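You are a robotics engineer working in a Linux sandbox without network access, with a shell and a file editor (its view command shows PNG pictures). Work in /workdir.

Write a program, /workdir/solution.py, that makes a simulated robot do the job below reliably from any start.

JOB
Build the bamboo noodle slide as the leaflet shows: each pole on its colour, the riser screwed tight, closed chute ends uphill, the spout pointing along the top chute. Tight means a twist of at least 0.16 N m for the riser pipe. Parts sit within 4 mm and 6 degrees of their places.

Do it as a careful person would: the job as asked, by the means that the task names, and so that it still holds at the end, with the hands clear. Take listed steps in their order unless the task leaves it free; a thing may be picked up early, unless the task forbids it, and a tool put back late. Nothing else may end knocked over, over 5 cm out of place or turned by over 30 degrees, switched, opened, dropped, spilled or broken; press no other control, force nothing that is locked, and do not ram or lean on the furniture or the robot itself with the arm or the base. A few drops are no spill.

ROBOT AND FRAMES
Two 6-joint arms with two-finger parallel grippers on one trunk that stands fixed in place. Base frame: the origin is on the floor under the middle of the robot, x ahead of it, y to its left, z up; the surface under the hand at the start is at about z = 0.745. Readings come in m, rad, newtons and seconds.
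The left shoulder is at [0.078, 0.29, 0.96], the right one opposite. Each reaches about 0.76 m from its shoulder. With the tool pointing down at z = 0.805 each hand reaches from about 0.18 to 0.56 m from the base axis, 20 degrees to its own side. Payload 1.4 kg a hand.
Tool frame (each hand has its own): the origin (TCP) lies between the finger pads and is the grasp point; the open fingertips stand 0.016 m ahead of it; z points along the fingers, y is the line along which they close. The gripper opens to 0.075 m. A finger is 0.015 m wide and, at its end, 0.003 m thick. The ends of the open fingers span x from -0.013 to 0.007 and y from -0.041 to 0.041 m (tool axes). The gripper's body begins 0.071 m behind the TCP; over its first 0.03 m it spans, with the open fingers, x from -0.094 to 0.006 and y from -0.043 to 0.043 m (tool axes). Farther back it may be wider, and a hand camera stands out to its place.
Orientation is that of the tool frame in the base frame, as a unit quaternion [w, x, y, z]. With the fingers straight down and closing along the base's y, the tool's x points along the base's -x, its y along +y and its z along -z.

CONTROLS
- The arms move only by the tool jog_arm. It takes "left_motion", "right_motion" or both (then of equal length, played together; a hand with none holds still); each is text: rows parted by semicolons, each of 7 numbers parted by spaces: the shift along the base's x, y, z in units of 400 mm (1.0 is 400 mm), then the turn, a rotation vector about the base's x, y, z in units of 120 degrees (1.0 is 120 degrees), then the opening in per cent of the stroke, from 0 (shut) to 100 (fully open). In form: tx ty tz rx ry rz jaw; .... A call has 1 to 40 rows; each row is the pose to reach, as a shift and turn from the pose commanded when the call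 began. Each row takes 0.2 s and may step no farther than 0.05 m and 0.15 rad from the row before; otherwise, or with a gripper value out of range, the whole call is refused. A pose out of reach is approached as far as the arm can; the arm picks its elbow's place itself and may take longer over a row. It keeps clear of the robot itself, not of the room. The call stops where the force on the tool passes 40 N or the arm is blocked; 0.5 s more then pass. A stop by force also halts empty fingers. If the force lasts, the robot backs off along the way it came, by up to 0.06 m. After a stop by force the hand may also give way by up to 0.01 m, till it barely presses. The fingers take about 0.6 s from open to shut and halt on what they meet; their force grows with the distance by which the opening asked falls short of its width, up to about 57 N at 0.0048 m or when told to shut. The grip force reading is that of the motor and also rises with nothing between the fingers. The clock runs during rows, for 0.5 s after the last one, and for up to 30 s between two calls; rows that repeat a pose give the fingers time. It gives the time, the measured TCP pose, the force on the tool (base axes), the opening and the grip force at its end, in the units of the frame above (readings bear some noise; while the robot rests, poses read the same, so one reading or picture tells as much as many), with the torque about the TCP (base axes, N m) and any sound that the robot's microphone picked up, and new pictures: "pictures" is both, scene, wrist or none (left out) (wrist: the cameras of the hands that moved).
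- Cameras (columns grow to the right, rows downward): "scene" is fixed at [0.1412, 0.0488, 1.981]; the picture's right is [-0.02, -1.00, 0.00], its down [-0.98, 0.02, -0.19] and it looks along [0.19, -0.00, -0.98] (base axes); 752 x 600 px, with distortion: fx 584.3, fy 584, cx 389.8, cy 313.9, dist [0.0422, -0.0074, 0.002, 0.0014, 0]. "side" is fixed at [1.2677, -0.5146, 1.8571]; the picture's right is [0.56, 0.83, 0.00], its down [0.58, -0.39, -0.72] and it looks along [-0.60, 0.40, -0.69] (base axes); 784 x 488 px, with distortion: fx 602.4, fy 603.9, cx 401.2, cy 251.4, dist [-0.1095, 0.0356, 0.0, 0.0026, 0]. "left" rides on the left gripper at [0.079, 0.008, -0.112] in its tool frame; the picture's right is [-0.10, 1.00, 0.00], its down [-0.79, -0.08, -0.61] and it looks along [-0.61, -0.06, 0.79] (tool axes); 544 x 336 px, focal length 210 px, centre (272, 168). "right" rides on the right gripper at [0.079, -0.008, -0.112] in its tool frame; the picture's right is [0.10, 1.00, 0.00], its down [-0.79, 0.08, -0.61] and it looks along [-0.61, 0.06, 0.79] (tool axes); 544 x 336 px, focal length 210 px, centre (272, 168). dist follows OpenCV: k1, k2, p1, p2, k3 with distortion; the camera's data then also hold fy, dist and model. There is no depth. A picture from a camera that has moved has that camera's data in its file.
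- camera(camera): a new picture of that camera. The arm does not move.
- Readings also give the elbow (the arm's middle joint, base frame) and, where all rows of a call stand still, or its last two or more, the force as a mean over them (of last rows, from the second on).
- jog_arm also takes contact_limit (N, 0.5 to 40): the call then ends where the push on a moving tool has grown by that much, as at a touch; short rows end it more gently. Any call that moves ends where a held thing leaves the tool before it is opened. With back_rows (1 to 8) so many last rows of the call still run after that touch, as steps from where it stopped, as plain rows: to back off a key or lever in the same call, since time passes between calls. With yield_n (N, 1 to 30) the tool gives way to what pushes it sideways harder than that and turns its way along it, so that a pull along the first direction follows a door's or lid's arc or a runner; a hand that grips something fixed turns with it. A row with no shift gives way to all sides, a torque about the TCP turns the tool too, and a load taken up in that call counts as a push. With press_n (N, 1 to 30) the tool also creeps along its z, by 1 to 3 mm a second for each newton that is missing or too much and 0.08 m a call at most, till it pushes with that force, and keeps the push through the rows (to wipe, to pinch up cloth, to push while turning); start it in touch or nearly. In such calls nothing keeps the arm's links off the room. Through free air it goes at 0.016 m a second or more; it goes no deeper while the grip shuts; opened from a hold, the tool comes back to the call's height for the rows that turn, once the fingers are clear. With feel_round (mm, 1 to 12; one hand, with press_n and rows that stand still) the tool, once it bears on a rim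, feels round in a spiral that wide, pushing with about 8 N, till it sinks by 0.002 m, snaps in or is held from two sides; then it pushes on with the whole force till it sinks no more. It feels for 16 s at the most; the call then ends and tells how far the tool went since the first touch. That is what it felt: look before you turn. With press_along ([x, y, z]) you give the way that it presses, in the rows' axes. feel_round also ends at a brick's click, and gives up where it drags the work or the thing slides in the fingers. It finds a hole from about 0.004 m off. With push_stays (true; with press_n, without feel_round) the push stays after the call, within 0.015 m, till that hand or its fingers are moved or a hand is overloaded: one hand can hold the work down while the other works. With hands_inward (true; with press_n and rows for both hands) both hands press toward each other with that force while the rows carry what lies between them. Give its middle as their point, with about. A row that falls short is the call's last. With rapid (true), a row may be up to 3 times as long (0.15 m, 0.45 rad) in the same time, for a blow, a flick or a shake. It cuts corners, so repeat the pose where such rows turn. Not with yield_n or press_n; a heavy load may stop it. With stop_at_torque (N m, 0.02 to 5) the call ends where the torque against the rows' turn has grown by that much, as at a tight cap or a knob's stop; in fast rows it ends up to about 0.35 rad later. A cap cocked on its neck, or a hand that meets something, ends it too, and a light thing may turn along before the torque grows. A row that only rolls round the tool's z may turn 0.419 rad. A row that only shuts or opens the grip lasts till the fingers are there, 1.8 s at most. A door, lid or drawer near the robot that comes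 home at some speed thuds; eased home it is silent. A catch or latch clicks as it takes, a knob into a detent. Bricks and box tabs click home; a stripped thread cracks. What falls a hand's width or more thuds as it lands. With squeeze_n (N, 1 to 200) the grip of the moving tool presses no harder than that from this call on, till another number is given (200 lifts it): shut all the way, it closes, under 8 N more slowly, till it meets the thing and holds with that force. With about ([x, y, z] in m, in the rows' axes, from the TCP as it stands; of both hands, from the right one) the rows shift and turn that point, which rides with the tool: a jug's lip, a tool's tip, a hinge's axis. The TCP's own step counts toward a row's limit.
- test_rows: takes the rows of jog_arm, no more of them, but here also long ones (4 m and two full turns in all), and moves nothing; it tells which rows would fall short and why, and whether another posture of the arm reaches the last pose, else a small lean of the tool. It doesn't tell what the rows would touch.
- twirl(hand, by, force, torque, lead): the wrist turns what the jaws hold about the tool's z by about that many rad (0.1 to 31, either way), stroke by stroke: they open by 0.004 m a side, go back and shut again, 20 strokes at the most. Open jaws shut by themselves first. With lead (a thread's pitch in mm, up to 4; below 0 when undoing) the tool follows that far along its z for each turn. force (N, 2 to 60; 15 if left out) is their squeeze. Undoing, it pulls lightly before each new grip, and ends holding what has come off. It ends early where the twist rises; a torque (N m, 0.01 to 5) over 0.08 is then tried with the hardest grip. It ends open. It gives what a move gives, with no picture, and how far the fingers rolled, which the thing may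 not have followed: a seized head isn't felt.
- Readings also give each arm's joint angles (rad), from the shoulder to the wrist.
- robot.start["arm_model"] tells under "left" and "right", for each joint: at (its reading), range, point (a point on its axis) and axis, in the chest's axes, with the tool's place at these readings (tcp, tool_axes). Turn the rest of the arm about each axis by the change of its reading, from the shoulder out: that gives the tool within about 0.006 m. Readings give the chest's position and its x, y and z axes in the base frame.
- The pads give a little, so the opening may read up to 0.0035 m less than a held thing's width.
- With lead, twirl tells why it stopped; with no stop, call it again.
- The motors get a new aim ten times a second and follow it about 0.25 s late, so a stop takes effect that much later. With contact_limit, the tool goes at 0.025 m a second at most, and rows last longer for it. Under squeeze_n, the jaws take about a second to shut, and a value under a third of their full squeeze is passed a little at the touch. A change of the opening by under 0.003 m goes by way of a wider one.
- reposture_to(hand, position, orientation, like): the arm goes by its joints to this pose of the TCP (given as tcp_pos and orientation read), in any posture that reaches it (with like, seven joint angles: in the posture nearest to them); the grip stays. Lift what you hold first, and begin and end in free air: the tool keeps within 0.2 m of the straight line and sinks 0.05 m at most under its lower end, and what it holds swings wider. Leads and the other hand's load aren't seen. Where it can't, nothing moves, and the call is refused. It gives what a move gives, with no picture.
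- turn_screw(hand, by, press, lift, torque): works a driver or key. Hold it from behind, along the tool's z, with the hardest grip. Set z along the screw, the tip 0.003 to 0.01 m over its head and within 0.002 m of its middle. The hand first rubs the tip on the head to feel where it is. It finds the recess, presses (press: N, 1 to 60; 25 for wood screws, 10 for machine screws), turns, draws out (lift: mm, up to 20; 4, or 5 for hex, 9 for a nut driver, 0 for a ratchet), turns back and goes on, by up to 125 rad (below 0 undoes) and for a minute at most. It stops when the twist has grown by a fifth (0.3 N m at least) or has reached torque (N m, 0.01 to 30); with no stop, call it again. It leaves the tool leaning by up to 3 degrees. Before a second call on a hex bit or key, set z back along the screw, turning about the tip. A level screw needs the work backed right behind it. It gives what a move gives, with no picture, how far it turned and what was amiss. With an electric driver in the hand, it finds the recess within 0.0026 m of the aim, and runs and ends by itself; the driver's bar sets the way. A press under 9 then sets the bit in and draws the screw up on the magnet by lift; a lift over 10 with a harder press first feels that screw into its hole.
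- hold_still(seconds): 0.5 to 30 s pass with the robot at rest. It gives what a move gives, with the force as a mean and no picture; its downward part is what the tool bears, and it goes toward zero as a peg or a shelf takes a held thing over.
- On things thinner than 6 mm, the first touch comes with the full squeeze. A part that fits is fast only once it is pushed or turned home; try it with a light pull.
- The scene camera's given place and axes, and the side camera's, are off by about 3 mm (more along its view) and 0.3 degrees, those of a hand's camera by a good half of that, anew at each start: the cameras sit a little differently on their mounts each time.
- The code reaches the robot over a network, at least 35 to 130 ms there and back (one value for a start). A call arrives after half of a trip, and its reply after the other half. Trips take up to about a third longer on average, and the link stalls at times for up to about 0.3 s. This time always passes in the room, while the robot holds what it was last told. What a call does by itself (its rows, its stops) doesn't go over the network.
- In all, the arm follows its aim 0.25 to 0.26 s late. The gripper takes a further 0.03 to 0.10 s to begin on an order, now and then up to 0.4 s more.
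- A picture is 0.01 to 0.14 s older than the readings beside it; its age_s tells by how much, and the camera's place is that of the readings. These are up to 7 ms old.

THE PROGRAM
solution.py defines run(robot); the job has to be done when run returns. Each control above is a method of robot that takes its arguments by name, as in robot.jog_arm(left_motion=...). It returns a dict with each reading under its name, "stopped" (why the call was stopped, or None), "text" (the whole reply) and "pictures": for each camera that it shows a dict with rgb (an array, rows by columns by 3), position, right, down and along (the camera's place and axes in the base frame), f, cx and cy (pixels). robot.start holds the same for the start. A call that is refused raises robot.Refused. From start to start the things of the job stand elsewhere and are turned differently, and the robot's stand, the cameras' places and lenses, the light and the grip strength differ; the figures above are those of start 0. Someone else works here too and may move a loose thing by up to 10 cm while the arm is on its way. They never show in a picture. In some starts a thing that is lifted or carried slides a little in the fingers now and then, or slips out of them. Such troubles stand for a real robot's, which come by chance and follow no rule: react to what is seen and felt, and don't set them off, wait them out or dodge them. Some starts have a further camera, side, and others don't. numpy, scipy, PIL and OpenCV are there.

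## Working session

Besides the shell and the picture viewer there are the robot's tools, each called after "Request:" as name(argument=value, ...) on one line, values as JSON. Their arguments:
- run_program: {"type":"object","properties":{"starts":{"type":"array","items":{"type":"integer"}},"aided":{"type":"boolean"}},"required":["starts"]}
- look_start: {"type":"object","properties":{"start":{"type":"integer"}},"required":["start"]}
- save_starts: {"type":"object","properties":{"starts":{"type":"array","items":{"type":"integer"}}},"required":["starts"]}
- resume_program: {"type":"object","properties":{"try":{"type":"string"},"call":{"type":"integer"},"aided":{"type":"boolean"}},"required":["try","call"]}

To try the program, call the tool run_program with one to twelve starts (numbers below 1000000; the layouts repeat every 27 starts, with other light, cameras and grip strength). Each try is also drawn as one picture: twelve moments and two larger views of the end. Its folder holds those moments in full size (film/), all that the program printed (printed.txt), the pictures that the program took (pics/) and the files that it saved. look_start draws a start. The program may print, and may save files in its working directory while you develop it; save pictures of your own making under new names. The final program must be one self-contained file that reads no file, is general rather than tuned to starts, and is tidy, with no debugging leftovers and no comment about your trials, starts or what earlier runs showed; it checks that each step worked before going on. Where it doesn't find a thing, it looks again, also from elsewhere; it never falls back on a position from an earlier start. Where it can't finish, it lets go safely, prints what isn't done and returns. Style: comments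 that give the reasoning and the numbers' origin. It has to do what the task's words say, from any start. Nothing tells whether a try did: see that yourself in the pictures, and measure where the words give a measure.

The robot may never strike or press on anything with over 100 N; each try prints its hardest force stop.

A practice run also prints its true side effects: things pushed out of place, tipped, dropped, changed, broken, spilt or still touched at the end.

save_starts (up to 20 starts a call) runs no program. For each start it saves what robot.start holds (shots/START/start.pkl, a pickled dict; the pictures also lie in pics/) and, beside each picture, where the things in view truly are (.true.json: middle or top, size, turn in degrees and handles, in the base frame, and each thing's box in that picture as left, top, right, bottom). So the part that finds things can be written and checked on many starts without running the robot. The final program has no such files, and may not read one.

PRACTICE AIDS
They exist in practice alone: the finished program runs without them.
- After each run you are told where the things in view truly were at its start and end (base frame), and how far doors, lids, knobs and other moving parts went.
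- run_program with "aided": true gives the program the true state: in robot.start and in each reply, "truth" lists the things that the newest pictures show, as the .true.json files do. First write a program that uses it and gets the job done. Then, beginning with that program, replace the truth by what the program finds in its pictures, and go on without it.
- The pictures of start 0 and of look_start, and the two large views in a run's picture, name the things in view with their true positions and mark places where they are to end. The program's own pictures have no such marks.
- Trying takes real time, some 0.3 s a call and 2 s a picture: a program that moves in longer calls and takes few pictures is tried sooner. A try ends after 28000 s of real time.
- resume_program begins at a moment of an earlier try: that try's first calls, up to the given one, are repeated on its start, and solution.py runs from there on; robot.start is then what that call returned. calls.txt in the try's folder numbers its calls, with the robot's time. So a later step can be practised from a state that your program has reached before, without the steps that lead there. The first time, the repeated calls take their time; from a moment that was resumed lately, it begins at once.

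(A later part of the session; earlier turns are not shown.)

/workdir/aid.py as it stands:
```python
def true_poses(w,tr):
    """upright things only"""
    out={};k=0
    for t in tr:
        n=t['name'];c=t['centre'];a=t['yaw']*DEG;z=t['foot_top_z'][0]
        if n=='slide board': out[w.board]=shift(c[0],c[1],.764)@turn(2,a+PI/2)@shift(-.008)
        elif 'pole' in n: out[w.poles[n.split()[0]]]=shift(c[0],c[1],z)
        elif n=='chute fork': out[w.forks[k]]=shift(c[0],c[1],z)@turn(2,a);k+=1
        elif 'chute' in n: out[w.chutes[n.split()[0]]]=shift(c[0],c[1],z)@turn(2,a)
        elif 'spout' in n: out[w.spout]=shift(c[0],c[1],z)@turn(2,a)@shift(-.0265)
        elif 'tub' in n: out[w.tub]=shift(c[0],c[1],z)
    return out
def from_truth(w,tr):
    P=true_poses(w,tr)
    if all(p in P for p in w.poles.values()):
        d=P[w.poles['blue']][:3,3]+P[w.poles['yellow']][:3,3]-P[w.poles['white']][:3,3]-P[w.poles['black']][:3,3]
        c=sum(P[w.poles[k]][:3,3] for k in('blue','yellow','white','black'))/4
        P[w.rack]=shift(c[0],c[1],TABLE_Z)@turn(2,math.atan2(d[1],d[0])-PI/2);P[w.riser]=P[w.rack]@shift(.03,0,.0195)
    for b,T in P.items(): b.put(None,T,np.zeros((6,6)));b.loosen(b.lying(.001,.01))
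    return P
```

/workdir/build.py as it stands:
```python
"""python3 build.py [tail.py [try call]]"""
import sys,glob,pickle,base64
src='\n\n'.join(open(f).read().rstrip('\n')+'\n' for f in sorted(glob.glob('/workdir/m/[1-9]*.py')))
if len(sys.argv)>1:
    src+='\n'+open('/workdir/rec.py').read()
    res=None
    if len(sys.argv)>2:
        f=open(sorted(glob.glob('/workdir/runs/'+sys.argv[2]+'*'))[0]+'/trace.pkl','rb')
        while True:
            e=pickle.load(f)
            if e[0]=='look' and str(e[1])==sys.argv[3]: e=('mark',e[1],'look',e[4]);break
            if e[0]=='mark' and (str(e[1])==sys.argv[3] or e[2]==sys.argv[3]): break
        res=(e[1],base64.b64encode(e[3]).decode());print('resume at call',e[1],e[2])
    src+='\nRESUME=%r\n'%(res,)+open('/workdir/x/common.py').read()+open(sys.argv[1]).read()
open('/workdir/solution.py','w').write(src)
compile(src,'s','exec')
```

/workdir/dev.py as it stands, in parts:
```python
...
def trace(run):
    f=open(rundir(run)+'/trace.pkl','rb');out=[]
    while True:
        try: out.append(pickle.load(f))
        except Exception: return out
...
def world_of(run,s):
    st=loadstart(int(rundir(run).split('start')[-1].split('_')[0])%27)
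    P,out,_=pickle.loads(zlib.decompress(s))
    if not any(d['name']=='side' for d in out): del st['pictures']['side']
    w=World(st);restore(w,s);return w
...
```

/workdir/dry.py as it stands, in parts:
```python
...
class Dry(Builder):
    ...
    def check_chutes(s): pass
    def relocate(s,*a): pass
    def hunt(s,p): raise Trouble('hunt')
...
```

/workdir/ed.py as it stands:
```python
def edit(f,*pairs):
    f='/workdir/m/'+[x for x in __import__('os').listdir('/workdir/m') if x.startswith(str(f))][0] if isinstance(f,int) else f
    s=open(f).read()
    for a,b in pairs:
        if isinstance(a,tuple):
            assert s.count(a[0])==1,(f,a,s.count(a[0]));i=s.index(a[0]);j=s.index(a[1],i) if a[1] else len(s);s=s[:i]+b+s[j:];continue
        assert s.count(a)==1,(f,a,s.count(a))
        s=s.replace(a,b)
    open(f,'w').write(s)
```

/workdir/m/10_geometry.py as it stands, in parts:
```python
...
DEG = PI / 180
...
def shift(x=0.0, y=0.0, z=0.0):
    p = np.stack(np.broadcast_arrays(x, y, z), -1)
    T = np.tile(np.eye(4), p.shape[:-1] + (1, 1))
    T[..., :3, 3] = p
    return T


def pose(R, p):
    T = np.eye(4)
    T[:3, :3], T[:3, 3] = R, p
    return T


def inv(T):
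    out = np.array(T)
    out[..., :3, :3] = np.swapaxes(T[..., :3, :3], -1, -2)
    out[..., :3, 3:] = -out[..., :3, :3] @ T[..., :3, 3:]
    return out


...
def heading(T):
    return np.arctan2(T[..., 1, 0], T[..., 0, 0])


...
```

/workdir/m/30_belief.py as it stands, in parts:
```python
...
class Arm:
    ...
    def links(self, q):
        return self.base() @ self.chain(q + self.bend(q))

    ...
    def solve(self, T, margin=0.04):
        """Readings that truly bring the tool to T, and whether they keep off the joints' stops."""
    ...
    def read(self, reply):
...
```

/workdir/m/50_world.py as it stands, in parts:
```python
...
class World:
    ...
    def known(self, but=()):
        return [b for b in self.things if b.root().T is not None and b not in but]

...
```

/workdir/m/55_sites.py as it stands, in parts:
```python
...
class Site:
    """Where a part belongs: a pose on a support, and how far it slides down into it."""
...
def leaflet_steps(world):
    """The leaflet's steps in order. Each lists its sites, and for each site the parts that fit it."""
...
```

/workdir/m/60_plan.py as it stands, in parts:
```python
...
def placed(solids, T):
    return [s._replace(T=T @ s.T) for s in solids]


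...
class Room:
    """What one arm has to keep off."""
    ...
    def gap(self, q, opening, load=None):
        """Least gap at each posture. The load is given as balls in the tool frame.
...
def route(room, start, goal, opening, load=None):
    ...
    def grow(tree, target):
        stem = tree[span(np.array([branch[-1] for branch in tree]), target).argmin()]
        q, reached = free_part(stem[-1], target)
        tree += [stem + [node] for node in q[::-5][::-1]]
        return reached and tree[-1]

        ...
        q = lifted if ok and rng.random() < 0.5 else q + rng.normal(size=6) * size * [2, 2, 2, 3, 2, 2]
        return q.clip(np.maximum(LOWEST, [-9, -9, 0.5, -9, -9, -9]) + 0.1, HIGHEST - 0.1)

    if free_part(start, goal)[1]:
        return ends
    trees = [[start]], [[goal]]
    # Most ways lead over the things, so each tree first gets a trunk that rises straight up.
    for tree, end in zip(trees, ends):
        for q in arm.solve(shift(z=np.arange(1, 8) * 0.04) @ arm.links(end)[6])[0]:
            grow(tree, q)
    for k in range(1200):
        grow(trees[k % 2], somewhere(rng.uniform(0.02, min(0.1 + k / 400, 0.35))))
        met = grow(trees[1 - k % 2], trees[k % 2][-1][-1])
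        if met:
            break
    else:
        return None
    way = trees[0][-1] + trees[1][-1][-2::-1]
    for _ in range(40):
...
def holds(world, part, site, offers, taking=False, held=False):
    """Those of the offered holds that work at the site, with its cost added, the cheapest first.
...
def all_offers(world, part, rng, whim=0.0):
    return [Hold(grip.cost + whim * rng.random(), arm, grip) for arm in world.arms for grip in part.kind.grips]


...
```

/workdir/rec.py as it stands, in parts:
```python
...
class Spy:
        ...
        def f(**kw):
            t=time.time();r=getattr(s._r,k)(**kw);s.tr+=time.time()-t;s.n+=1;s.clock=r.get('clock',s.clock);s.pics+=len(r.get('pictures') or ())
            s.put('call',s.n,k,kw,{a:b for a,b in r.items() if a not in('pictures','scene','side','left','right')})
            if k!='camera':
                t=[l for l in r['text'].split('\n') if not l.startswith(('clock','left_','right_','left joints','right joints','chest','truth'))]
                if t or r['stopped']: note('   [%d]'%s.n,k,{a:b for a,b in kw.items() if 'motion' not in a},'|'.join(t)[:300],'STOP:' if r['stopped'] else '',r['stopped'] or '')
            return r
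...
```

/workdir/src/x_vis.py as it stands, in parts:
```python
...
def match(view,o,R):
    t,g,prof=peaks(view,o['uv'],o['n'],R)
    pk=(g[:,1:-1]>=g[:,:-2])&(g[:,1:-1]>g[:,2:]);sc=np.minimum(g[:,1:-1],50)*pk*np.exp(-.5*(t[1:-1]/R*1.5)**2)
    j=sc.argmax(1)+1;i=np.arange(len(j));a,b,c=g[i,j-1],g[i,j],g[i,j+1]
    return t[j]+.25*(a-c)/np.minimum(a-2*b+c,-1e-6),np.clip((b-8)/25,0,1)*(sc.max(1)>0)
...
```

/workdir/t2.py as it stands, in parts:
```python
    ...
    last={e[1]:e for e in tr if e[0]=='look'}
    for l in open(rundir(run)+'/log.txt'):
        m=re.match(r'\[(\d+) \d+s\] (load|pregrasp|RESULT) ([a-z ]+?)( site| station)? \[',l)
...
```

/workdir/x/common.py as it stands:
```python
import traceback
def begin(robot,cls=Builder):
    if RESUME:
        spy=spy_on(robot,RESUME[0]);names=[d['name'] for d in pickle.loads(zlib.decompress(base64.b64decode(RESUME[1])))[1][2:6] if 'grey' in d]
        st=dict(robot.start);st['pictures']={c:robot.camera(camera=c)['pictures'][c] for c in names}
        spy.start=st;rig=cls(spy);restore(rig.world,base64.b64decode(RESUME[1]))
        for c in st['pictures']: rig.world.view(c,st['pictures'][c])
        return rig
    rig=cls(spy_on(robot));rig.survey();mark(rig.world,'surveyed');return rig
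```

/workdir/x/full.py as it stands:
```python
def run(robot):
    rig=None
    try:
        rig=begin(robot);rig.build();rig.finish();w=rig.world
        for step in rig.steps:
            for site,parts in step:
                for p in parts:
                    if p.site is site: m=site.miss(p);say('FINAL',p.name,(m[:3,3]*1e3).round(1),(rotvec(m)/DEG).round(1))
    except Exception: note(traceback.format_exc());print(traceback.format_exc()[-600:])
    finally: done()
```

```bash
cd /workdir && cat > e6.py <<'EOF'
exec(open('ed.py').read())
edit(60,('''        for q in arm.solve(shift(z=np.arange(1, 8) * 0.04) @ arm.links(end)[6])[0]:
            grow(tree, q)
''','''        trunk, ok = arm.solve(shift(z=np.arange(1, 8) * 0.04) @ arm.links(end)[6])
        for q in trunk[ok]:
            grow(tree, q)
'''))
EOF
python3 e6.py; python3 build.py x/full.py
cat > sm.py <<'EOF'
"""python3 sm.py runprefix : compact summary of each try"""
import sys,glob,re
for d in sorted(glob.glob('/workdir/runs/'+sys.argv[1]+'*')):
    if not d.endswith('.png'):
        L=open(d+'/log.txt').read().split('\n');ev=[];F=[]
        for l in L:
            m=re.match(r'\[(\d+) \d+s\] +(.*)',l)
            if 'STOP:' in l: ev.append(l.strip()[:30]+l[l.index('STOP:'):][:90])
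            if 'Error' in l: ev.append(l[:150])
            if not m: continue
            n,t=m.groups();w=t.split()[0]
            if w in('TROUBLE','relocate','follow','hunt','examine'): ev.append(n+' '+t[:90])
            if w=='missing' and t!='missing []': ev.append(t)
            if w=='torque': ev.append(t[:11])
            if w=='slipped': v=[float(x) for x in re.findall(r'-?\d+\.\d*(?:e-?\d+)?',t)];ev.append('%s slip %s %.0f'%(n,t.split()[1],1e3*max(map(abs,v[:3]))))
            if w=='FINAL':
                v=[float(x) for x in re.findall(r'-?\d+\.\d*',t)];F.append((sum(x*x for x in v[:3])**.5,sum(x*x for x in v[3:])**.5,t.split()[1]))
        print(d.split('/')[-1],'hover',sum('hover' in l for l in L),'/',sum('RESULT' in l and ' site ' in l for l in L),'refit',sum('refit' in l for l in L),'worst %.1f %s, %.1f deg %s'%(max(F)[0],max(F)[2],*max((f[1],f[2]) for f in F)) if F else '',len(F))
        print('   ',' | '.join(ev[:int(sys.argv[2]) if len(sys.argv)>2 else 14]))
EOF
python3 sm.py 018 3
```

```text
018_start1 hover 27 / 19 refit 2 worst 2.1 medium, 2.0 deg spout 17
    187 TROUBLE the riser does not go in | torque 0.26
018_start13 hover 18 / 17 refit 2 worst 1.8 medium, 2.6 deg spout 17
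    31 TROUBLE the left arm finds no free way | torque 0.06 | torque 0.33
018_start5 hover 19 / 17 refit 1 worst 1.7 medium, 1.0 deg fork 17
    torque 0.02 | torque 0.29
018_start9 hover 18 / 16 refit 7 worst 1.6 tub, 1.1 deg short 16
    torque 0.28 | 884 TROUBLE no hand can bring the spout to its place | 886 TROUBLE no hand can bring the spout to its place
```

Request:
run_program(starts=[2,3,6,10,14,16,18,24])

```text
start 2: the program ran to its end; ended at 1704 s after 974 calls; force stops 0; side effects: none; picture: runs/019_start2/film.png
truly, at the start (base frame, m): slide board middle [0.298, 0.053, 0.803], turned -88.0 degrees; medium chute middle [0.291, 0.41, 0.757], turned -179.0 degrees; short chute middle [0.268, 0.327, 0.757], turned -179.0 degrees; long chute middle [0.404, 0.506, 0.757], turned 170.0 degrees; red banded pole middle [0.441, -0.265, 0.808], turned -98.0 degrees; chute fork middle [0.337, -0.272, 0.765], turned 100.0 degrees; blue banded pole middle [0.449, -0.206, 0.836], turned -98.0 degrees; chute fork middle [0.51, -0.062, 0.765], turned -167.0 degrees; white banded pole middle [0.433, -0.325, 0.831], turned -98.0 degrees; chute fork middle [0.341, -0.208, 0.765], turned 92.0 degrees; yellow banded pole middle [0.509, -0.214, 0.87], turned -98.0 degrees; chute fork middle [0.314, -0.403, 0.765], turned -101.0 degrees; black banded pole middle [0.492, -0.333, 0.859], turned -98.0 degrees; chute fork middle [0.473, -0.395, 0.765], turned 90.0 degrees; bamboo spout middle [0.223, -0.407, 0.762], turned 65.0 degrees; wooden tub middle [0.21, -0.274, 0.769], turned -96.0 degrees
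truly, at the end (base frame, m): slide board middle [0.31, 0.054, 0.803], turned -87.0 degrees; medium chute middle [0.227, -0.005, 0.86], turned 93.0 degrees; short chute middle [0.335, -0.101, 0.919], turned -177.0 degrees; long chute middle [0.389, 0.057, 0.981], turned -88.0 degrees; red banded pole middle [0.23, -0.088, 0.808], turned -58.0 degrees; chute fork middle [0.303, -0.101, 0.904], turned -177.0 degrees; blue banded pole middle [0.393, -0.098, 0.836], turned -88.0 degrees; chute fork middle [0.385, 0.155, 0.981], turned -88.0 degrees; white banded pole middle [0.303, -0.102, 0.831], turned -87.0 degrees; chute fork middle [0.23, -0.088, 0.858], turned 92.0 degrees; yellow banded pole middle [0.385, 0.155, 0.87], turned -43.0 degrees; chute fork middle [0.393, -0.097, 0.915], turned -177.0 degrees; black banded pole middle [0.393, -0.013, 0.859], turned -88.0 degrees; chute fork middle [0.393, -0.013, 0.961], turned 93.0 degrees; bamboo spout middle [0.384, 0.214, 1.048], turned -85.0 degrees; wooden tub middle [0.244, 0.158, 0.789], turned 129.0 degrees
the fork has moved
the slide is built

start 3: the program ran to its end; ended at 1627 s after 993 calls; force stops 0; side effects: none; picture: runs/019_start3/film.png
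truly, at the start (base frame, m): slide board middle [0.349, 0.117, 0.803], turned -89.0 degrees; medium chute middle [0.36, 0.455, 0.757], turned -180.0 degrees; short chute middle [0.305, 0.37, 0.757], turned -180.0 degrees; long chute middle [0.372, 0.551, 0.757], turned 169.0 degrees; red banded pole middle [0.475, -0.23, 0.808], turned -90.0 degrees; chute fork middle [0.609, -0.362, 0.765], turned -166.0 degrees; blue banded pole middle [0.475, -0.17, 0.836], turned -90.0 degrees; chute fork middle [0.554, -0.085, 0.765], turned -144.0 degrees; white banded pole middle [0.475, -0.29, 0.831], turned -90.0 degrees; chute fork middle [0.67, -0.153, 0.765], turned -67.0 degrees; yellow banded pole middle [0.535, -0.17, 0.87], turned -90.0 degrees; chute fork middle [0.42, -0.182, 0.765], turned 4.0 degrees; black banded pole middle [0.535, -0.29, 0.859], turned -90.0 degrees; chute fork middle [0.665, -0.217, 0.765], turned 80.0 degrees; bamboo spout middle [0.281, -0.385, 0.762], turned -14.0 degrees; wooden tub middle [0.299, -0.263, 0.769], turned -84.0 degrees
truly, at the end (base frame, m): slide board middle [0.35, 0.117, 0.803], turned -89.0 degrees; medium chute middle [0.265, 0.059, 0.86], turned 90.0 degrees; short chute middle [0.37, -0.038, 0.919], turned -180.0 degrees; long chute middle [0.43, 0.118, 0.981], turned -89.0 degrees; red banded pole middle [0.266, -0.022, 0.808], turned -104.0 degrees; chute fork middle [0.431, 0.048, 0.961], turned -89.0 degrees; blue banded pole middle [0.428, -0.036, 0.836], turned -89.0 degrees; chute fork middle [0.429, 0.216, 0.981], turned -88.0 degrees; chute fork middle [0.267, -0.022, 0.858], turned -89.0 degrees; yellow banded pole middle [0.428, 0.216, 0.87], turned -14.0 degrees; chute fork middle [0.429, -0.036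, 0.915], turned 1.0 degrees; black banded pole middle [0.431, 0.048, 0.859], turned -89.0 degrees; chute fork middle [0.339, -0.037, 0.904], turned -179.0 degrees; bamboo spout middle [0.428, 0.276, 1.048], turned -89.0 degrees; wooden tub middle [0.289, 0.223, 0.789], turned -83.0 degrees; noodle basket middle [0.289, 0.224, 0.803], turned -16.0 degrees
the hand does not get to the fork
the medium chute does not lie well in the fingers
the hand does not get to the spout
the hand does not get to the spout
the hand does not get to the spout
the hand does not get to the spout
the hand does not get to the spout
the slide is built

start 6: the program ran to its end; ended at 1689 s after 1002 calls; force stops 0; side effects: none; picture: runs/019_start6/film.png
truly, at the start (base frame, m): slide board middle [0.304, 0.004, 0.803], turned -93.0 degrees; medium chute middle [0.314, 0.344, 0.757], turned -179.0 degrees; short chute middle [0.267, 0.263, 0.757], turned -180.0 degrees; long chute middle [0.406, 0.447, 0.757], turned -176.0 degrees; red banded pole middle [0.434, -0.366, 0.808], turned -99.0 degrees; chute fork middle [0.387, -0.243, 0.765], turned -93.0 degrees; blue banded pole middle [0.443, -0.306, 0.836], turned -99.0 degrees; chute fork middle [0.336, -0.311, 0.765], turned -18.0 degrees; white banded pole middle [0.424, -0.425, 0.831], turned -99.0 degrees; chute fork middle [0.495, -0.158, 0.765], turned -46.0 degrees; yellow banded pole middle [0.503, -0.316, 0.87], turned -99.0 degrees; chute fork middle [0.316, -0.435, 0.765], turned -67.0 degrees; black banded pole middle [0.483, -0.435, 0.859], turned -99.0 degrees; chute fork middle [0.684, -0.306, 0.765], turned -167.0 degrees; bamboo spout middle [0.217, -0.451, 0.762], turned -8.0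 degrees; wooden tub middle [0.219, -0.315, 0.769], turned -91.0 degrees
truly, at the end (base frame, m): slide board middle [0.304, 0.005, 0.803], turned -92.0 degrees; medium chute middle [0.217, -0.049, 0.86], turned 88.0 degrees; short chute middle [0.316, -0.152, 0.919], turned 178.0 degrees; long chute middle [0.385, 0.005, 0.981], turned -93.0 degrees; red banded pole middle [0.213, -0.13, 0.808], turned -77.0 degrees; chute fork middle [0.374, -0.153, 0.915], turned -3.0 degrees; blue banded pole middle [0.374, -0.153, 0.836], turned -108.0 degrees; chute fork middle [0.381, -0.069, 0.961], turned -91.0 degrees; white banded pole middle [0.284, -0.149, 0.831], turned 73.0 degrees; chute fork middle [0.285, -0.15, 0.904], turned -2.0 degrees; yellow banded pole middle [0.388, 0.1, 0.87], turned -47.0 degrees; chute fork middle [0.388, 0.1, 0.981], turned -91.0 degrees; black banded pole middle [0.381, -0.069, 0.859], turned -92.0 degrees; chute fork middle [0.213, -0.129, 0.858], turned -92.0 degrees; bamboo spout middle [0.391, 0.159, 1.048], turned -92.0 degrees; wooden tub middle [0.249, 0.116, 0.789], turned -18.0 degrees
it cannot be seen how the strainer lies in the hand
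the slide is built

start 10: the program ran to its end; ended at 1488 s after 882 calls; force stops 0; side effects: none; picture: runs/019_start10/film.png
truly, at the start (base frame, m): slide board middle [0.284, 0.14, 0.803], turned -91.0 degrees; medium chute middle [0.325, 0.516, 0.757], turned 180.0 degrees; short chute middle [0.296, 0.438, 0.757], turned 176.0 degrees; long chute middle [0.382, 0.626, 0.757], turned 165.0 degrees; red banded pole middle [0.425, -0.18, 0.808], turned -90.0 degrees; chute fork middle [0.512, 0.076, 0.765], turned 70.0 degrees; blue banded pole middle [0.425, -0.12, 0.836], turned -90.0 degrees; chute fork middle [0.567, -0.198, 0.765], turned 93.0 degrees; white banded pole middle [0.425, -0.24, 0.831], turned -90.0 degrees; chute fork middle [0.33, -0.14, 0.765], turned 57.0 degrees; yellow banded pole middle [0.485, -0.12, 0.87], turned -90.0 degrees; chute fork middle [0.379, -0.32, 0.765], turned -108.0 degrees; black banded pole middle [0.485, -0.24, 0.859], turned -90.0 degrees; chute fork middle [0.543, -0.303, 0.765], turned -168.0 degrees; bamboo spout middle [0.268, -0.317, 0.762], turned 15.0 degrees; wooden tub middle [0.208, -0.16, 0.769], turned -90.0 degrees
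truly, at the end (base frame, m): slide board middle [0.284, 0.141, 0.803], turned -92.0 degrees; medium chute middle [0.197, 0.085, 0.86], turned 88.0 degrees; short chute middle [0.298, -0.015, 0.919], turned 179.0 degrees; long chute middle [0.364, 0.138, 0.981], turned -92.0 degrees; red banded pole middle [0.195, 0.005, 0.808], turned -167.0 degrees; chute fork middle [0.356, -0.016, 0.915], turned 2.0 degrees; blue banded pole middle [0.356, -0.016, 0.836], turned 43.0 degrees; chute fork middle [0.194, 0.004, 0.858], turned 88.0 degrees; white banded pole middle [0.267, -0.014, 0.831], turned -91.0 degrees; chute fork middle [0.368, 0.236, 0.981], turned 88.0 degrees; yellow banded pole middle [0.368, 0.237, 0.87], turned -2.0 degrees; chute fork middle [0.363, 0.068, 0.961], turned -92.0 degrees; black banded pole middle [0.363, 0.068, 0.859], turned -92.0 degrees; chute fork middle [0.267, -0.013, 0.904], turned -2.0 degrees; bamboo spout middle [0.368, 0.296, 1.048], turned -92.0 degrees; wooden tub middle [0.228, 0.249, 0.789], turned -168.0 degrees
the left arm finds no free way
the left arm finds no free way
the left arm finds no free way
the slide is built

start 14: the program ran to its end; ended at 2471 s after 1459 calls; force stops 1, the hardest at 44 N; side effects: none; picture: runs/019_start14/film.png
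truly, at the start (base frame, m): slide board middle [0.312, 0.157, 0.803], turned -90.0 degrees; medium chute middle [0.307, 0.538, 0.757], turned -180.0 degrees; short chute middle [0.352, 0.462, 0.757], turned 178.0 degrees; long chute middle [0.279, 0.627, 0.757], turned -176.0 degrees; red banded pole middle [0.427, -0.17, 0.808], turned -88.0 degrees; chute fork middle [0.345, -0.156, 0.765], turned -113.0 degrees; blue banded pole middle [0.424, -0.11, 0.836], turned -88.0 degrees; chute fork middle [0.627, -0.271, 0.765], turned 107.0 degrees; white banded pole middle [0.429, -0.23, 0.831], turned -88.0 degrees; chute fork middle [0.625, -0.123, 0.765], turned 23.0 degrees; yellow banded pole middle [0.484, -0.107, 0.87], turned -88.0 degrees; chute fork middle [0.566, -0.215, 0.765], turned 95.0 degrees; black banded pole middle [0.489, -0.227, 0.859], turned -88.0 degrees; chute fork middle [0.309, -0.298, 0.765], turned 118.0 degrees; bamboo spout middle [0.213, -0.303, 0.762], turned -24.0 degrees; wooden tub middle [0.213, -0.151, 0.769], turned -95.0 degrees
truly, at the end (base frame, m): slide board middle [0.313, 0.157, 0.803], turned -90.0 degrees; medium chute middle [0.227, 0.101, 0.86], turned 90.0 degrees; short chute middle [0.331, 0.002, 0.919], turned 180.0 degrees; long chute middle [0.394, 0.156, 0.981], turned -90.0 degrees; red banded pole middle [0.227, 0.02, 0.808], turned 75.0 degrees; chute fork middle [0.394, 0.256, 0.981], turned -87.0 degrees; blue banded pole middle [0.389, 0.002, 0.836], turned 45.0 degrees; chute fork middle [0.393, 0.086, 0.961], turned 93.0 degrees; white banded pole middle [0.3, 0.003, 0.831], turned -90.0 degrees; chute fork middle [0.227, 0.02, 0.858], turned 90.0 degrees; yellow banded pole middle [0.394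, 0.255, 0.87], turned 16.0 degrees; chute fork middle [0.389, 0.002, 0.915], turned 180.0 degrees; black banded pole middle [0.393, 0.086, 0.859], turned -88.0 degrees; chute fork middle [0.299, 0.002, 0.904], turned 180.0 degrees; bamboo spout middle [0.394, 0.314, 1.048], turned -90.0 degrees; wooden tub middle [0.253, 0.264, 0.789], turned -11.0 degrees
the right arm was stopped: stopped in row 3 (right hand): the force on the tool passed its limit at 44 N (the readings are from after the stop); the commanded pose is now the measured one
the fork is not where it was
the strainer did not stay where it was put
the slide is built

start 16: the program ran to its end; ended at 1570 s after 970 calls; force stops 0; side effects: none; picture: runs/019_start16/film.png
truly, at the start (base frame, m): slide board middle [0.318, -0.013, 0.803], turned -91.0 degrees; medium chute middle [0.31, 0.355, 0.757], turned -180.0 degrees; short chute middle [0.3, 0.256, 0.757], turned 171.0 degrees; long chute middle [0.376, 0.473, 0.757], turned 160.0 degrees; red banded pole middle [0.427, -0.342, 0.808], turned -91.0 degrees; chute fork middle [0.541, -0.192, 0.765], turned -174.0 degrees; blue banded pole middle [0.428, -0.282, 0.836], turned -91.0 degrees; chute fork middle [0.331, -0.348, 0.765], turned -138.0 degrees; white banded pole middle [0.427, -0.402, 0.831], turned -91.0 degrees; chute fork middle [0.343, -0.433, 0.765], turned 87.0 degrees; yellow banded pole middle [0.488, -0.282, 0.87], turned -91.0 degrees; chute fork middle [0.233, -0.477, 0.765], turned 97.0 degrees; black banded pole middle [0.487, -0.402, 0.859], turned -91.0 degrees; chute fork middle [0.588, -0.41, 0.765], turned -41.0 degrees; bamboo spout middle [0.216, -0.417, 0.762], turned -14.0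 degrees; wooden tub middle [0.208, -0.31, 0.769], turned -90.0 degrees
truly, at the end (base frame, m): slide board middle [0.318, -0.012, 0.803], turned -91.0 degrees; medium chute middle [0.231, -0.066, 0.86], turned 89.0 degrees; short chute middle [0.332, -0.166, 0.919], turned 179.0 degrees; long chute middle [0.399, -0.013, 0.981], turned -91.0 degrees; red banded pole middle [0.229, -0.148, 0.808], turned 14.0 degrees; chute fork middle [0.229, -0.149, 0.858], turned -91.0 degrees; blue banded pole middle [0.391, -0.168, 0.836], turned -91.0 degrees; chute fork middle [0.391, -0.168, 0.915], turned 179.0 degrees; white banded pole middle [0.301, -0.166, 0.831], turned 73.0 degrees; chute fork middle [0.302, -0.166, 0.904], turned 179.0 degrees; yellow banded pole middle [0.4, 0.085, 0.87], turned -47.0 degrees; chute fork middle [0.396, -0.084, 0.961], turned 88.0 degrees; black banded pole middle [0.397, -0.084, 0.859], turned -91.0 degrees; chute fork middle [0.401, 0.085, 0.981], turned -91.0 degrees; bamboo spout middle [0.403, 0.143, 1.048], turned -90.0 degrees; wooden tub middle [0.262, 0.097, 0.789], turned 80.0 degrees
the slide is built

start 18: the program ran to its end; ended at 734 s after 413 calls; force stops 0; side effects: none; picture: runs/019_start18/film.png
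truly, at the start (base frame, m): slide board middle [0.304, 0.091, 0.803], turned -90.0 degrees; medium chute middle [0.31, 0.455, 0.757], turned -180.0 degrees; short chute middle [0.296, 0.353, 0.757], turned 176.0 degrees; long chute middle [0.283, 0.542, 0.757], turned -179.0 degrees; red banded pole middle [0.423, -0.237, 0.808], turned -90.0 degrees; chute fork middle [0.456, -0.059, 0.765], turned -67.0 degrees; blue banded pole middle [0.423, -0.177, 0.836], turned -90.0 degrees; chute fork middle [0.333, -0.197, 0.765], turned -140.0 degrees; white banded pole middle [0.423, -0.297, 0.831], turned -90.0 degrees; chute fork middle [0.606, -0.133, 0.765], turned 94.0 degrees; yellow banded pole middle [0.483, -0.177, 0.87], turned -90.0 degrees; chute fork middle [0.433, -0.36, 0.765], turned -81.0 degrees; black banded pole middle [0.483, -0.297, 0.859], turned -90.0 degrees; chute fork middle [0.697, -0.193, 0.765], turned -67.0 degrees; bamboo spout middle [0.228, -0.357, 0.762], turned -12.0 degrees; wooden tub middle [0.205, -0.233, 0.769], turned -90.0 degrees
truly, at the end (base frame, m): slide board middle [0.304, 0.092, 0.803], turned -90.0 degrees; medium chute middle [0.31, 0.455, 0.757], turned -180.0 degrees; short chute middle [0.296, 0.353, 0.757], turned 176.0 degrees; long chute middle [0.283, 0.542, 0.757], turned -179.0 degrees; red banded pole middle [0.217, -0.046, 0.808], turned -31.0 degrees; chute fork middle [0.455, -0.048, 0.765], turned -54.0 degrees; blue banded pole middle [0.379, -0.064, 0.836], turned -105.0 degrees; chute fork middle [0.333, -0.197, 0.765], turned -140.0 degrees; white banded pole middle [0.29, -0.063, 0.831], turned -91.0 degrees; chute fork middle [0.608, -0.132, 0.765], turned 94.0 degrees; yellow banded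 pole middle [0.546, -0.071, 0.76], turned 8.0 degrees; chute fork middle [0.433, -0.36, 0.765], turned -81.0 degrees; black banded pole middle [0.384, 0.02, 0.859], turned -90.0 degrees; chute fork middle [0.697, -0.193, 0.765], turned -67.0 degrees; bamboo spout middle [0.304, -0.309, 0.762], turned -121.0 degrees; wooden tub middle [0.205, -0.233, 0.769], turned -90.0 degrees
the yellow pole has left the fingers
no hand can bring the yellow pole to its place
no hand can bring the yellow pole to its place
no hand can bring the yellow pole to its place
no hand can bring the yellow pole to its place
no hand can bring the yellow pole to its place
no hand can bring the yellow pole to its place
no hand can bring the yellow pole to its place
no hand can bring the yellow pole to its place
no hand can bring the yellow pole to its place
no hand can bring the yellow pole to its place
not in place: yellow pole, fork, fork, fork, fork, fork, tub, strainer, medium chute, short chute, long chute, spout

start 24: the program ran to its end; ended at 1662 s after 985 calls; force stops 0; side effects: none; picture: runs/019_start24/film.png
truly, at the start (base frame, m): slide board middle [0.292, 0.04, 0.803], turned -93.0 degrees; medium chute middle [0.274, 0.405, 0.757], turned -179.0 degrees; short chute middle [0.273, 0.323, 0.757], turned 179.0 degrees; long chute middle [0.295, 0.482, 0.757], turned 180.0 degrees; red banded pole middle [0.425, -0.28, 0.808], turned -90.0 degrees; chute fork middle [0.472, -0.085, 0.765], turned -3.0 degrees; blue banded pole middle [0.425, -0.22, 0.836], turned -90.0 degrees; chute fork middle [0.559, -0.29, 0.765], turned -32.0 degrees; white banded pole middle [0.425, -0.34, 0.831], turned -90.0 degrees; chute fork middle [0.534, -0.426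, 0.765], turned -83.0 degrees; yellow banded pole middle [0.485, -0.22, 0.87], turned -90.0 degrees; chute fork middle [0.335, -0.295, 0.765], turned -114.0 degrees; black banded pole middle [0.485, -0.34, 0.859], turned -90.0 degrees; chute fork middle [0.657, -0.356, 0.765], turned -80.0 degrees; bamboo spout middle [0.274, -0.409, 0.762], turned 106.0 degrees; wooden tub middle [0.208, -0.27, 0.769], turned -92.0 degrees
truly, at the end (base frame, m): slide board middle [0.311, 0.04, 0.803], turned -93.0 degrees; medium chute middle [0.223, -0.011, 0.86], turned 87.0 degrees; short chute middle [0.321, -0.118, 0.919], turned 177.0 degrees; long chute middle [0.391, 0.037, 0.981], turned -93.0 degrees; red banded pole middle [0.218, -0.094, 0.808], turned -78.0 degrees; chute fork middle [0.397, 0.133, 0.981], turned 87.0 degrees; blue banded pole middle [0.378, -0.119, 0.836], turned -93.0 degrees; chute fork middle [0.289, -0.115, 0.904], turned -4.0 degrees; white banded pole middle [0.289, -0.114, 0.831], turned -93.0 degrees; chute fork middle [0.378, -0.119, 0.915], turned -2.0 degrees; yellow banded pole middle [0.396, 0.133, 0.87], turned -47.0 degrees; chute fork middle [0.388, -0.036, 0.961], turned -93.0 degrees; black banded pole middle [0.387, -0.036, 0.859], turned -93.0 degrees; chute fork middle [0.218, -0.093, 0.858], turned -93.0 degrees; bamboo spout middle [0.399, 0.193, 1.048], turned -93.0 degrees; wooden tub middle [0.257, 0.152, 0.789], turned -120.0 degrees
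the left arm finds no free way
the medium chute has moved
the slide is built
```

```bash
cd /workdir && python3 sm.py 019 16 | cut -c1-1100
```

```text
019_start10 hover 19 / 17 refit 2 worst 2.1 spout, 3.9 deg spout 17
    10 hunt rack [0.22  0.16  0.779] 1 | 35 TROUBLE the left arm finds no free way | 37 TROUBLE the left arm finds no free way | 39 TROUBLE the left arm finds no free way | 133 slip board 0 | 139 slip board 0 | 145 slip board 0 | 158 slip board 0 | 164 slip board 0 | 170 slip board 0 | torque 0.02 | torque 0.36 | 553 slip board 0 | 672 slip tub 0 | 683 slip tub 0 | 877 slip spout 2
019_start14 hover 30 / 30 refit 36 worst 3.0 strainer, 2.2 deg spout 17
    33 slip riser 5 | 91 slip board 0 | 98 slip board 0 | 105 slip board 0 | 111 slip board 0 | 118 slip board 0 | 126 slip board 0 | 133 slip board 0 | 141 slip board 0 | torque 0.25 | [423] jog_arm {} stops so far:STOP: stopped in row 3 (right hand): the force on the tool passed its limit at 44 N (the r | 423 TROUBLE the right arm was stopped: stopped in row 3 (right hand): the force on the tool pa | 501 relocate fork [ 0.3037 -0.2949  0.7652] [ 0.3695 -0.3208  0.7448] | 501 TROUBLE the fork is not where it was | 575 slip board 0 | 644 slip tub 0
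019_start16 hover 21 / 19 refit 0 worst 2.4 strainer, 1.3 deg spout 17
    torque 0.11 | torque 0.36 | 705 slip strainer 0 | 710 slip strainer 0
019_start18 hover 5 / 5 refit 1 worst 1.1 riser, 0.6 deg red 5
    torque 0.32 | [187] jog_arm {} stopped in roSTOP: stopped in row 7 (right hand): the held thing left the tool; the commanded pose is n | 188 TROUBLE the yellow pole has left the fingers | 190 relocate yellow pole [ 0.4912 -0.0658  0.9244] [ 0.5572 -0.172   0.7601] | 196 examine fork [ 7.4204 53.    ] | 347 relocate yellow pole [ 0.5431 -0.0688  0.7593] [ 0.557  -0.1722  0.7602] | 347 TROUBLE no hand can bring the yellow pole to its place | 354 relocate yellow pole [ 0.5428 -0.069   0.7599] [ 0.557  -0.1728  0.7602] | 354 TROUBLE no hand can bring the yellow pole to its place | 362 relocate yellow pole [ 0.5426 -0.069   0.7597] [ 0.5563 -0.1723  0.7602] | 362 TROUBLE no hand can bring the yellow pole to its place | 370 relocate yellow pole [ 0.5425 -0.069   0.7598] [ 0.5563 -0.1728  0.7599] | 370 TROUBLE no hand can bring the yellow pole to its place | 377 relocate yellow pole [ 0.5426 -0.069   0.7597] [ 0.5562 -0.1726  0.7601] | 377 TROUBLE no hand can bring the yellow pole to its place | 384 relocate yellow pole [ 0.5427 -0.0691  0.7599] [ 0.5564 -0.1729  0.7607]
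019_start2 hover 18 / 17 refit 12 worst 2.2 strainer, 1.1 deg spout 17
    248 slip riser 0 | torque 0.26 | 487 TROUBLE the fork has moved | 577 slip board 0
019_start24 hover 20 / 18 refit 5 worst 1.8 strainer, 1.6 deg spout 17
    32 TROUBLE the left arm finds no free way | 116 slip riser 2 | 225 slip riser 0 | torque 0.10 | 261 slip riser 0 | torque 0.23 | 673 slip tub 0 | 703 slip tub 0 | 730 slip strainer 0 | 752 TROUBLE the medium chute has moved | 770 slip medium 1 | 886 slip long 0
019_start3 hover 19 / 18 refit 1 worst 2.4 long, 1.9 deg spout 17
    torque 0.23 | 562 TROUBLE the hand does not get to the fork | 625 slip tub 0 | 634 slip tub 0 | 663 slip strainer 1 | 672 slip strainer 0 | 728 TROUBLE the medium chute does not lie well in the fingers | 903 TROUBLE the hand does not get to the spout | 915 TROUBLE the hand does not get to the spout | 927 TROUBLE the hand does not get to the spout | 939 TROUBLE the hand does not get to the spout | 951 TROUBLE the hand does not get to the spout
019_start6 hover 20 / 18 refit 13 worst 2.6 medium, 1.0 deg spout 17
    missing ['fork'] | 178 slip riser 0 | torque 0.09 | torque 0.26 | 575 slip fork 4 | 583 slip fork 1 | 701 TROUBLE it cannot be seen how the strainer lies in the hand | 705 slip board 0 | 888 slip board 1
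```

View /workdir/runs/019_start18/film.png

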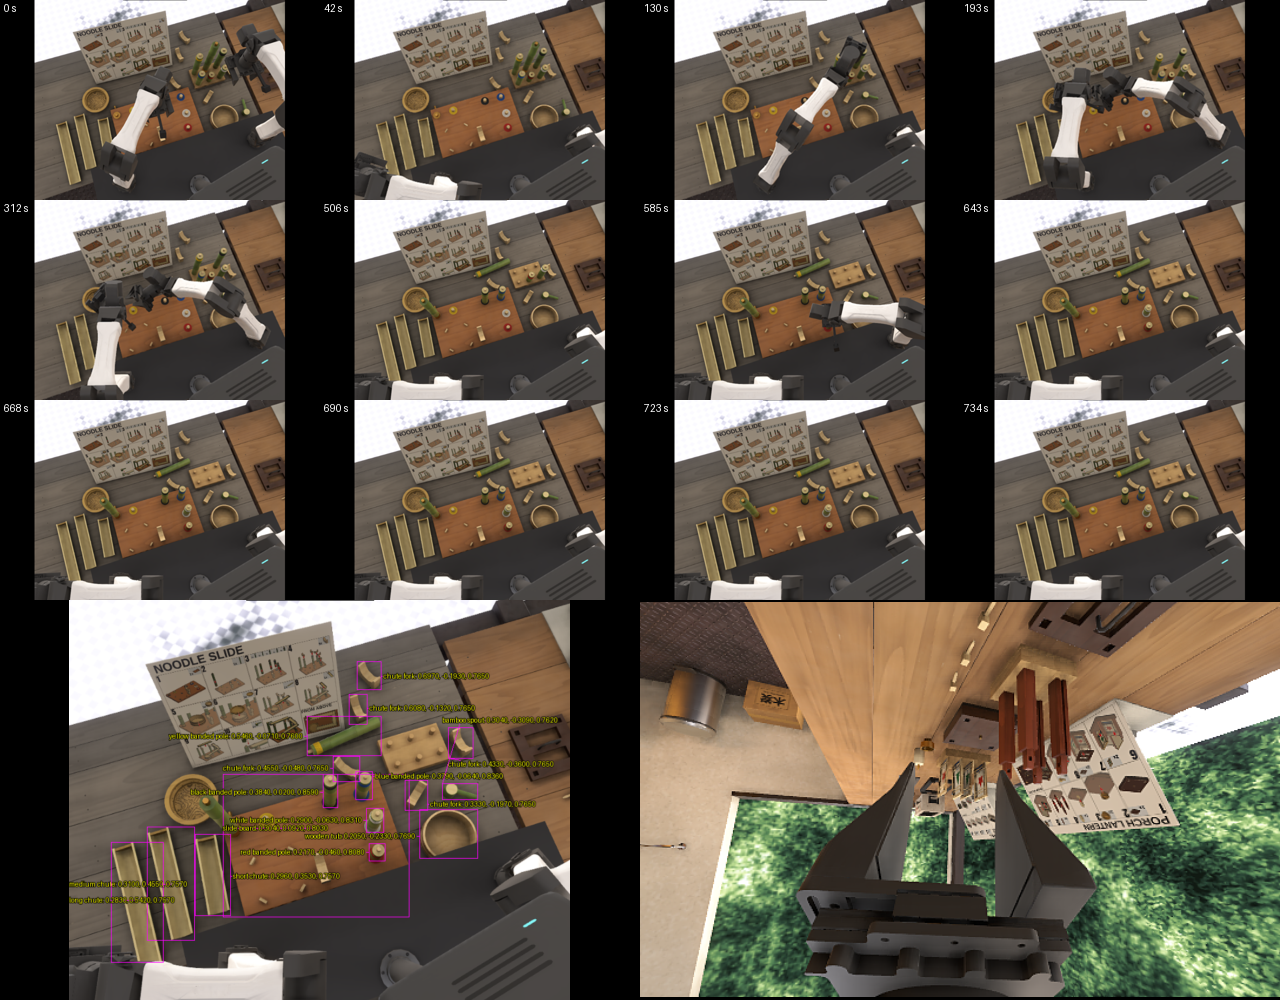

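```bash
cd /workdir && cat > t.py <<'EOF'
exec(open('dev.py').read())
run='019_start18'
for idx in (-1,):
  for m in [[e for e in trace(run) if e[0]=='mark' and e[1]>=190][0],[e for e in trace(run) if e[0]=='mark'][-1]]:
    w=world_of(run,m[3]);p=w.poles['yellow'];rng=np.random.default_rng(0)
    print(m[1],p.T[:3,3],p.T[:3,2],'leaflet',w.leaflet.T[:3,3],heading(w.leaflet.T))
    offers=all_offers(w,p,rng);site=leaflet_steps(w)[1][0][0]
    taken=holds(w,p,Site(None,p.pose(),0),offers,taking=True);on=holds(w,p,site,offers)
    print('taken',len(taken),[(h.arm.name[0],round(h.cost,2),round(h.grip.T[2,3],3),round(np.arccos(-h.grip.T[2,2])/DEG)) for h in taken[:8]])
    print('onward',len(on),sorted({(h.arm.name[0],round(h.grip.T[2,3],2),round(np.arccos(-h.grip.T[2,2])/DEG)) for h in on}))
    for arm in w.arms:
        tools=p.pose()@p.kind.copies[:,None]@np.array([g.T for g in p.kind.grips]);q,ok=arm.solve(tools,0.07)
        g=Room(w,arm,[p],alone=True).gap(q[ok],0.05);print(arm.name,ok.sum(),np.sort(g)[::-1][:8])
EOF
python3 t.py
```

```text
196 [ 0.5559 -0.1729  0.7601] [-0.1305  0.9914 -0.0021] leaflet [0.5777 0.1284 0.7485] -0.04629414612191103
taken 0 []
onward 32 [('l', 0.11, 60), ('l', 0.11, 75), ('l', 0.13, 45), ('l', 0.13, 60), ('l', 0.13, 75), ('l', 0.16, 45), ('l', 0.16, 60), ('l', 0.16, 75), ('l', 0.18, 45), ('l', 0.18, 60), ('l', 0.18, 75), ('l', 0.18, 90), ('l', 0.19, 0), ('l', 0.19, 15), ('l', 0.19, 30), ('r', 0.08, 75), ('r', 0.11, 60), ('r', 0.11, 75), ('r', 0.11, 90), ('r', 0.13, 45), ('r', 0.13, 60), ('r', 0.13, 75), ('r', 0.13, 90), ('r', 0.16, 45), ('r', 0.16, 60), ('r', 0.16, 75), ('r', 0.16, 90), ('r', 0.18, 45), ('r', 0.18, 60), ('r', 0.18, 75), ('r', 0.18, 90)]
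left 69 [-0.0383 -0.0469 -0.047  -0.0471 -0.0472 -0.0474 -0.0474 -0.0475]
right 190 [-0.004  -0.0056 -0.0065 -0.0071 -0.008  -0.0081 -0.0089 -0.0098]
408 [ 0.5562 -0.1727  0.7601] [-0.1317  0.9913  0.0006] leaflet [0.5779 0.1279 0.7496] -0.045860834640357596
taken 0 []
onward 32 [('l', 0.08, 75), ('l', 0.11, 60), ('l', 0.11, 75), ('l', 0.13, 45), ('l', 0.13, 60), ('l', 0.13, 75), ('l', 0.16, 45), ('l', 0.16, 60), ('l', 0.16, 75), ('l', 0.18, 45), ('l', 0.18, 60), ('l', 0.18, 75), ('l', 0.18, 90), ('l', 0.19, 0), ('l', 0.19, 15), ('l', 0.19, 30), ('r', 0.08, 75), ('r', 0.11, 60), ('r', 0.11, 75), ('r', 0.13, 45), ('r', 0.13, 60), ('r', 0.13, 75), ('r', 0.13, 90), ('r', 0.16, 45), ('r', 0.16, 60), ('r', 0.16, 75), ('r', 0.16, 90), ('r', 0.18, 45), ('r', 0.18, 60), ('r', 0.18, 75), ('r', 0.18, 90)]
left 70 [-0.0357 -0.0459 -0.0459 -0.046  -0.046  -0.046  -0.0463 -0.0463]
right 192 [-0.0037 -0.0047 -0.0061 -0.0077 -0.0086 -0.0088 -0.0091 -0.0099]
```

```bash
cd /workdir && sed -n '/^def finger_balls/,/^class Arm/p' m/30_belief.py; cat >> t.py <<'EOF'
arm=w.arms[1];q=q[ok];tools=tools[ok];room=Room(w,arm,[p],alone=True);g=room.gap(q,.05)
for k in np.argsort(-g)[:6]:
    r={}
    for b in w.known([p])+[None]:
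        room.solids=placed(b.kind.solids,b.pose()) if b else [];r[b.name+str(b.index.start) if b else 'none']=room.gap(q[k],.05)
    L=inv(p.pose())@tools[k]
    print(L[2,3].round(3),tools[k][:3,2].round(2),{a:round(float(b)*1e3) for a,b in r.items() if b<min(r['none']-.0001,.02) or a=='none'})
EOF
python3 t.py | tail -6; grep -A3 -B6 -m1 "left the tool" runs/019_start18/log.txt | cut -c1-250
```

```text
def finger_balls():
    """Balls of the finger on the +y side when the jaws are shut."""
    balls = []
    for z in (0.0135, 0.007, 0.0, -0.009, -0.019, -0.031, -0.044, -0.058):
        back, thick = (np.interp(z, FINGER[:, 0], FINGER[:, k]) for k in (1, 2))
        for share in (0.0, 1.0) if z > 0.005 else (0.0, 0.5, 1.0):
            r = max(thick * (1 - 0.6 * share) / 2, 0.0022)
            balls.append(((0.007 - r) * (1 - share) + (back + r) * share, r, z, r))
    return np.array(balls)


FINGER_SHAPES = {side: finger_shape(side) for side in (1, -1)}
FINGER_BALLS = finger_balls()
PALM_BALLS = np.array([(x, y, -0.081, 0.016) for x in np.linspace(-0.08, -0.008, 4) for y in (-0.034, -0.012, 0.012, 0.034)])
PALM_SHAPE = Shape(box((-0.09, -0.043, -0.1), (0.011, 0.043, -0.066), "robot"))
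ROD_SHAPES = [(link, Shape(moved(along(a, b), rod(r, -math.dist(a, b) / 2 - r, math.dist(a, b) / 2 + r, "robot", 8))))
              for link, a, b, r in RODS + [UPPER_ARM]]


def hand_balls(opening):
    """The hand in the tool frame; the fingers come first."""
    finger = FINGER_BALLS + [0, opening / 2, 0, 0]
    return np.vstack([finger, finger * [1, -1, 1, 1], PALM_BALLS] + [beads(*r[1:]) for r in RODS if r[0] == 6])


def weight_torques(q):
    """Rough torque of the arm's own weight on each joint; it bends the arm a little."""
    a2, a3, a4 = np.moveaxis(np.cumsum(q[..., 1:4], -1), -1, 0)
    t4 = np.sin(a4) * (0.92 + 0.47 * np.cos(q[..., 4]))
    t3 = t4 + 4.4 * np.sin(a3) - 1.25 * np.cos(a3)
    return np.stack([0 * t3, t3 + 7.4 * np.sin(a2), t3, t4, 0.47 * np.sin(q[..., 4]) * np.cos(a4), 0 * t3], -1)


class Arm:
0.056 [-0.03  0.26 -0.97] {'leaflet96': -1, 'fork180': -4, 'none': 3}
0.081 [-0.07  0.5  -0.87] {'leaflet96': -5, 'none': 1}
0.08 [-0.09  0.7  -0.71] {'leaflet96': -6, 'fork180': 0, 'none': 2}
0.181 [-0.07  0.5  -0.87] {'leaflet96': -8, 'none': 2}
0.056 [-0.07  0.5  -0.87] {'fork180': -9, 'none': 1}
0.156 [-0.07  0.5  -0.87] {'leaflet96': -9, 'none': 2}
[177 358s] PLAN yellow pole right direct 0.05 [-0.0035  0.      0.1847] [ 0.7071  0.     -0.7071] 0.03
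[179 364s] pregrasp yellow pole [112.388 130.   ] [-0.0013 -0.0005 -0.     -0.0016 -0.0009  0.0001]
[183 368s] at [-0.     -0.0006 -0.      0.0043 -0.0028  0.0024] [-2.2 -0.9 -0.2]
[184 370s] shut 0.0288 0.03 [-1.42 -0.48 -0.08]
[186 372s] load yellow pole [ 0.0002 -0.0001 -0.0002 -0.0031  0.0003  0.0031] [ 87.5374 152.    ] 0.0288
[186 372s] then direct -0.00
   [187] jog_arm {} stopped in row 7 (right hand): the held thing left the tool; the commanded pose is now the measured one STOP: stopped in row 7 (right hand): the held thing left the tool; the commanded pose is now the measured one
[188 376s] TROUBLE the yellow pole has left the fingers
[190 376s] relocate yellow pole [ 0.4912 -0.0658  0.9244] [ 0.5572 -0.172   0.7601]
[196 390s] examine fork [ 7.4204 53.    ]
```

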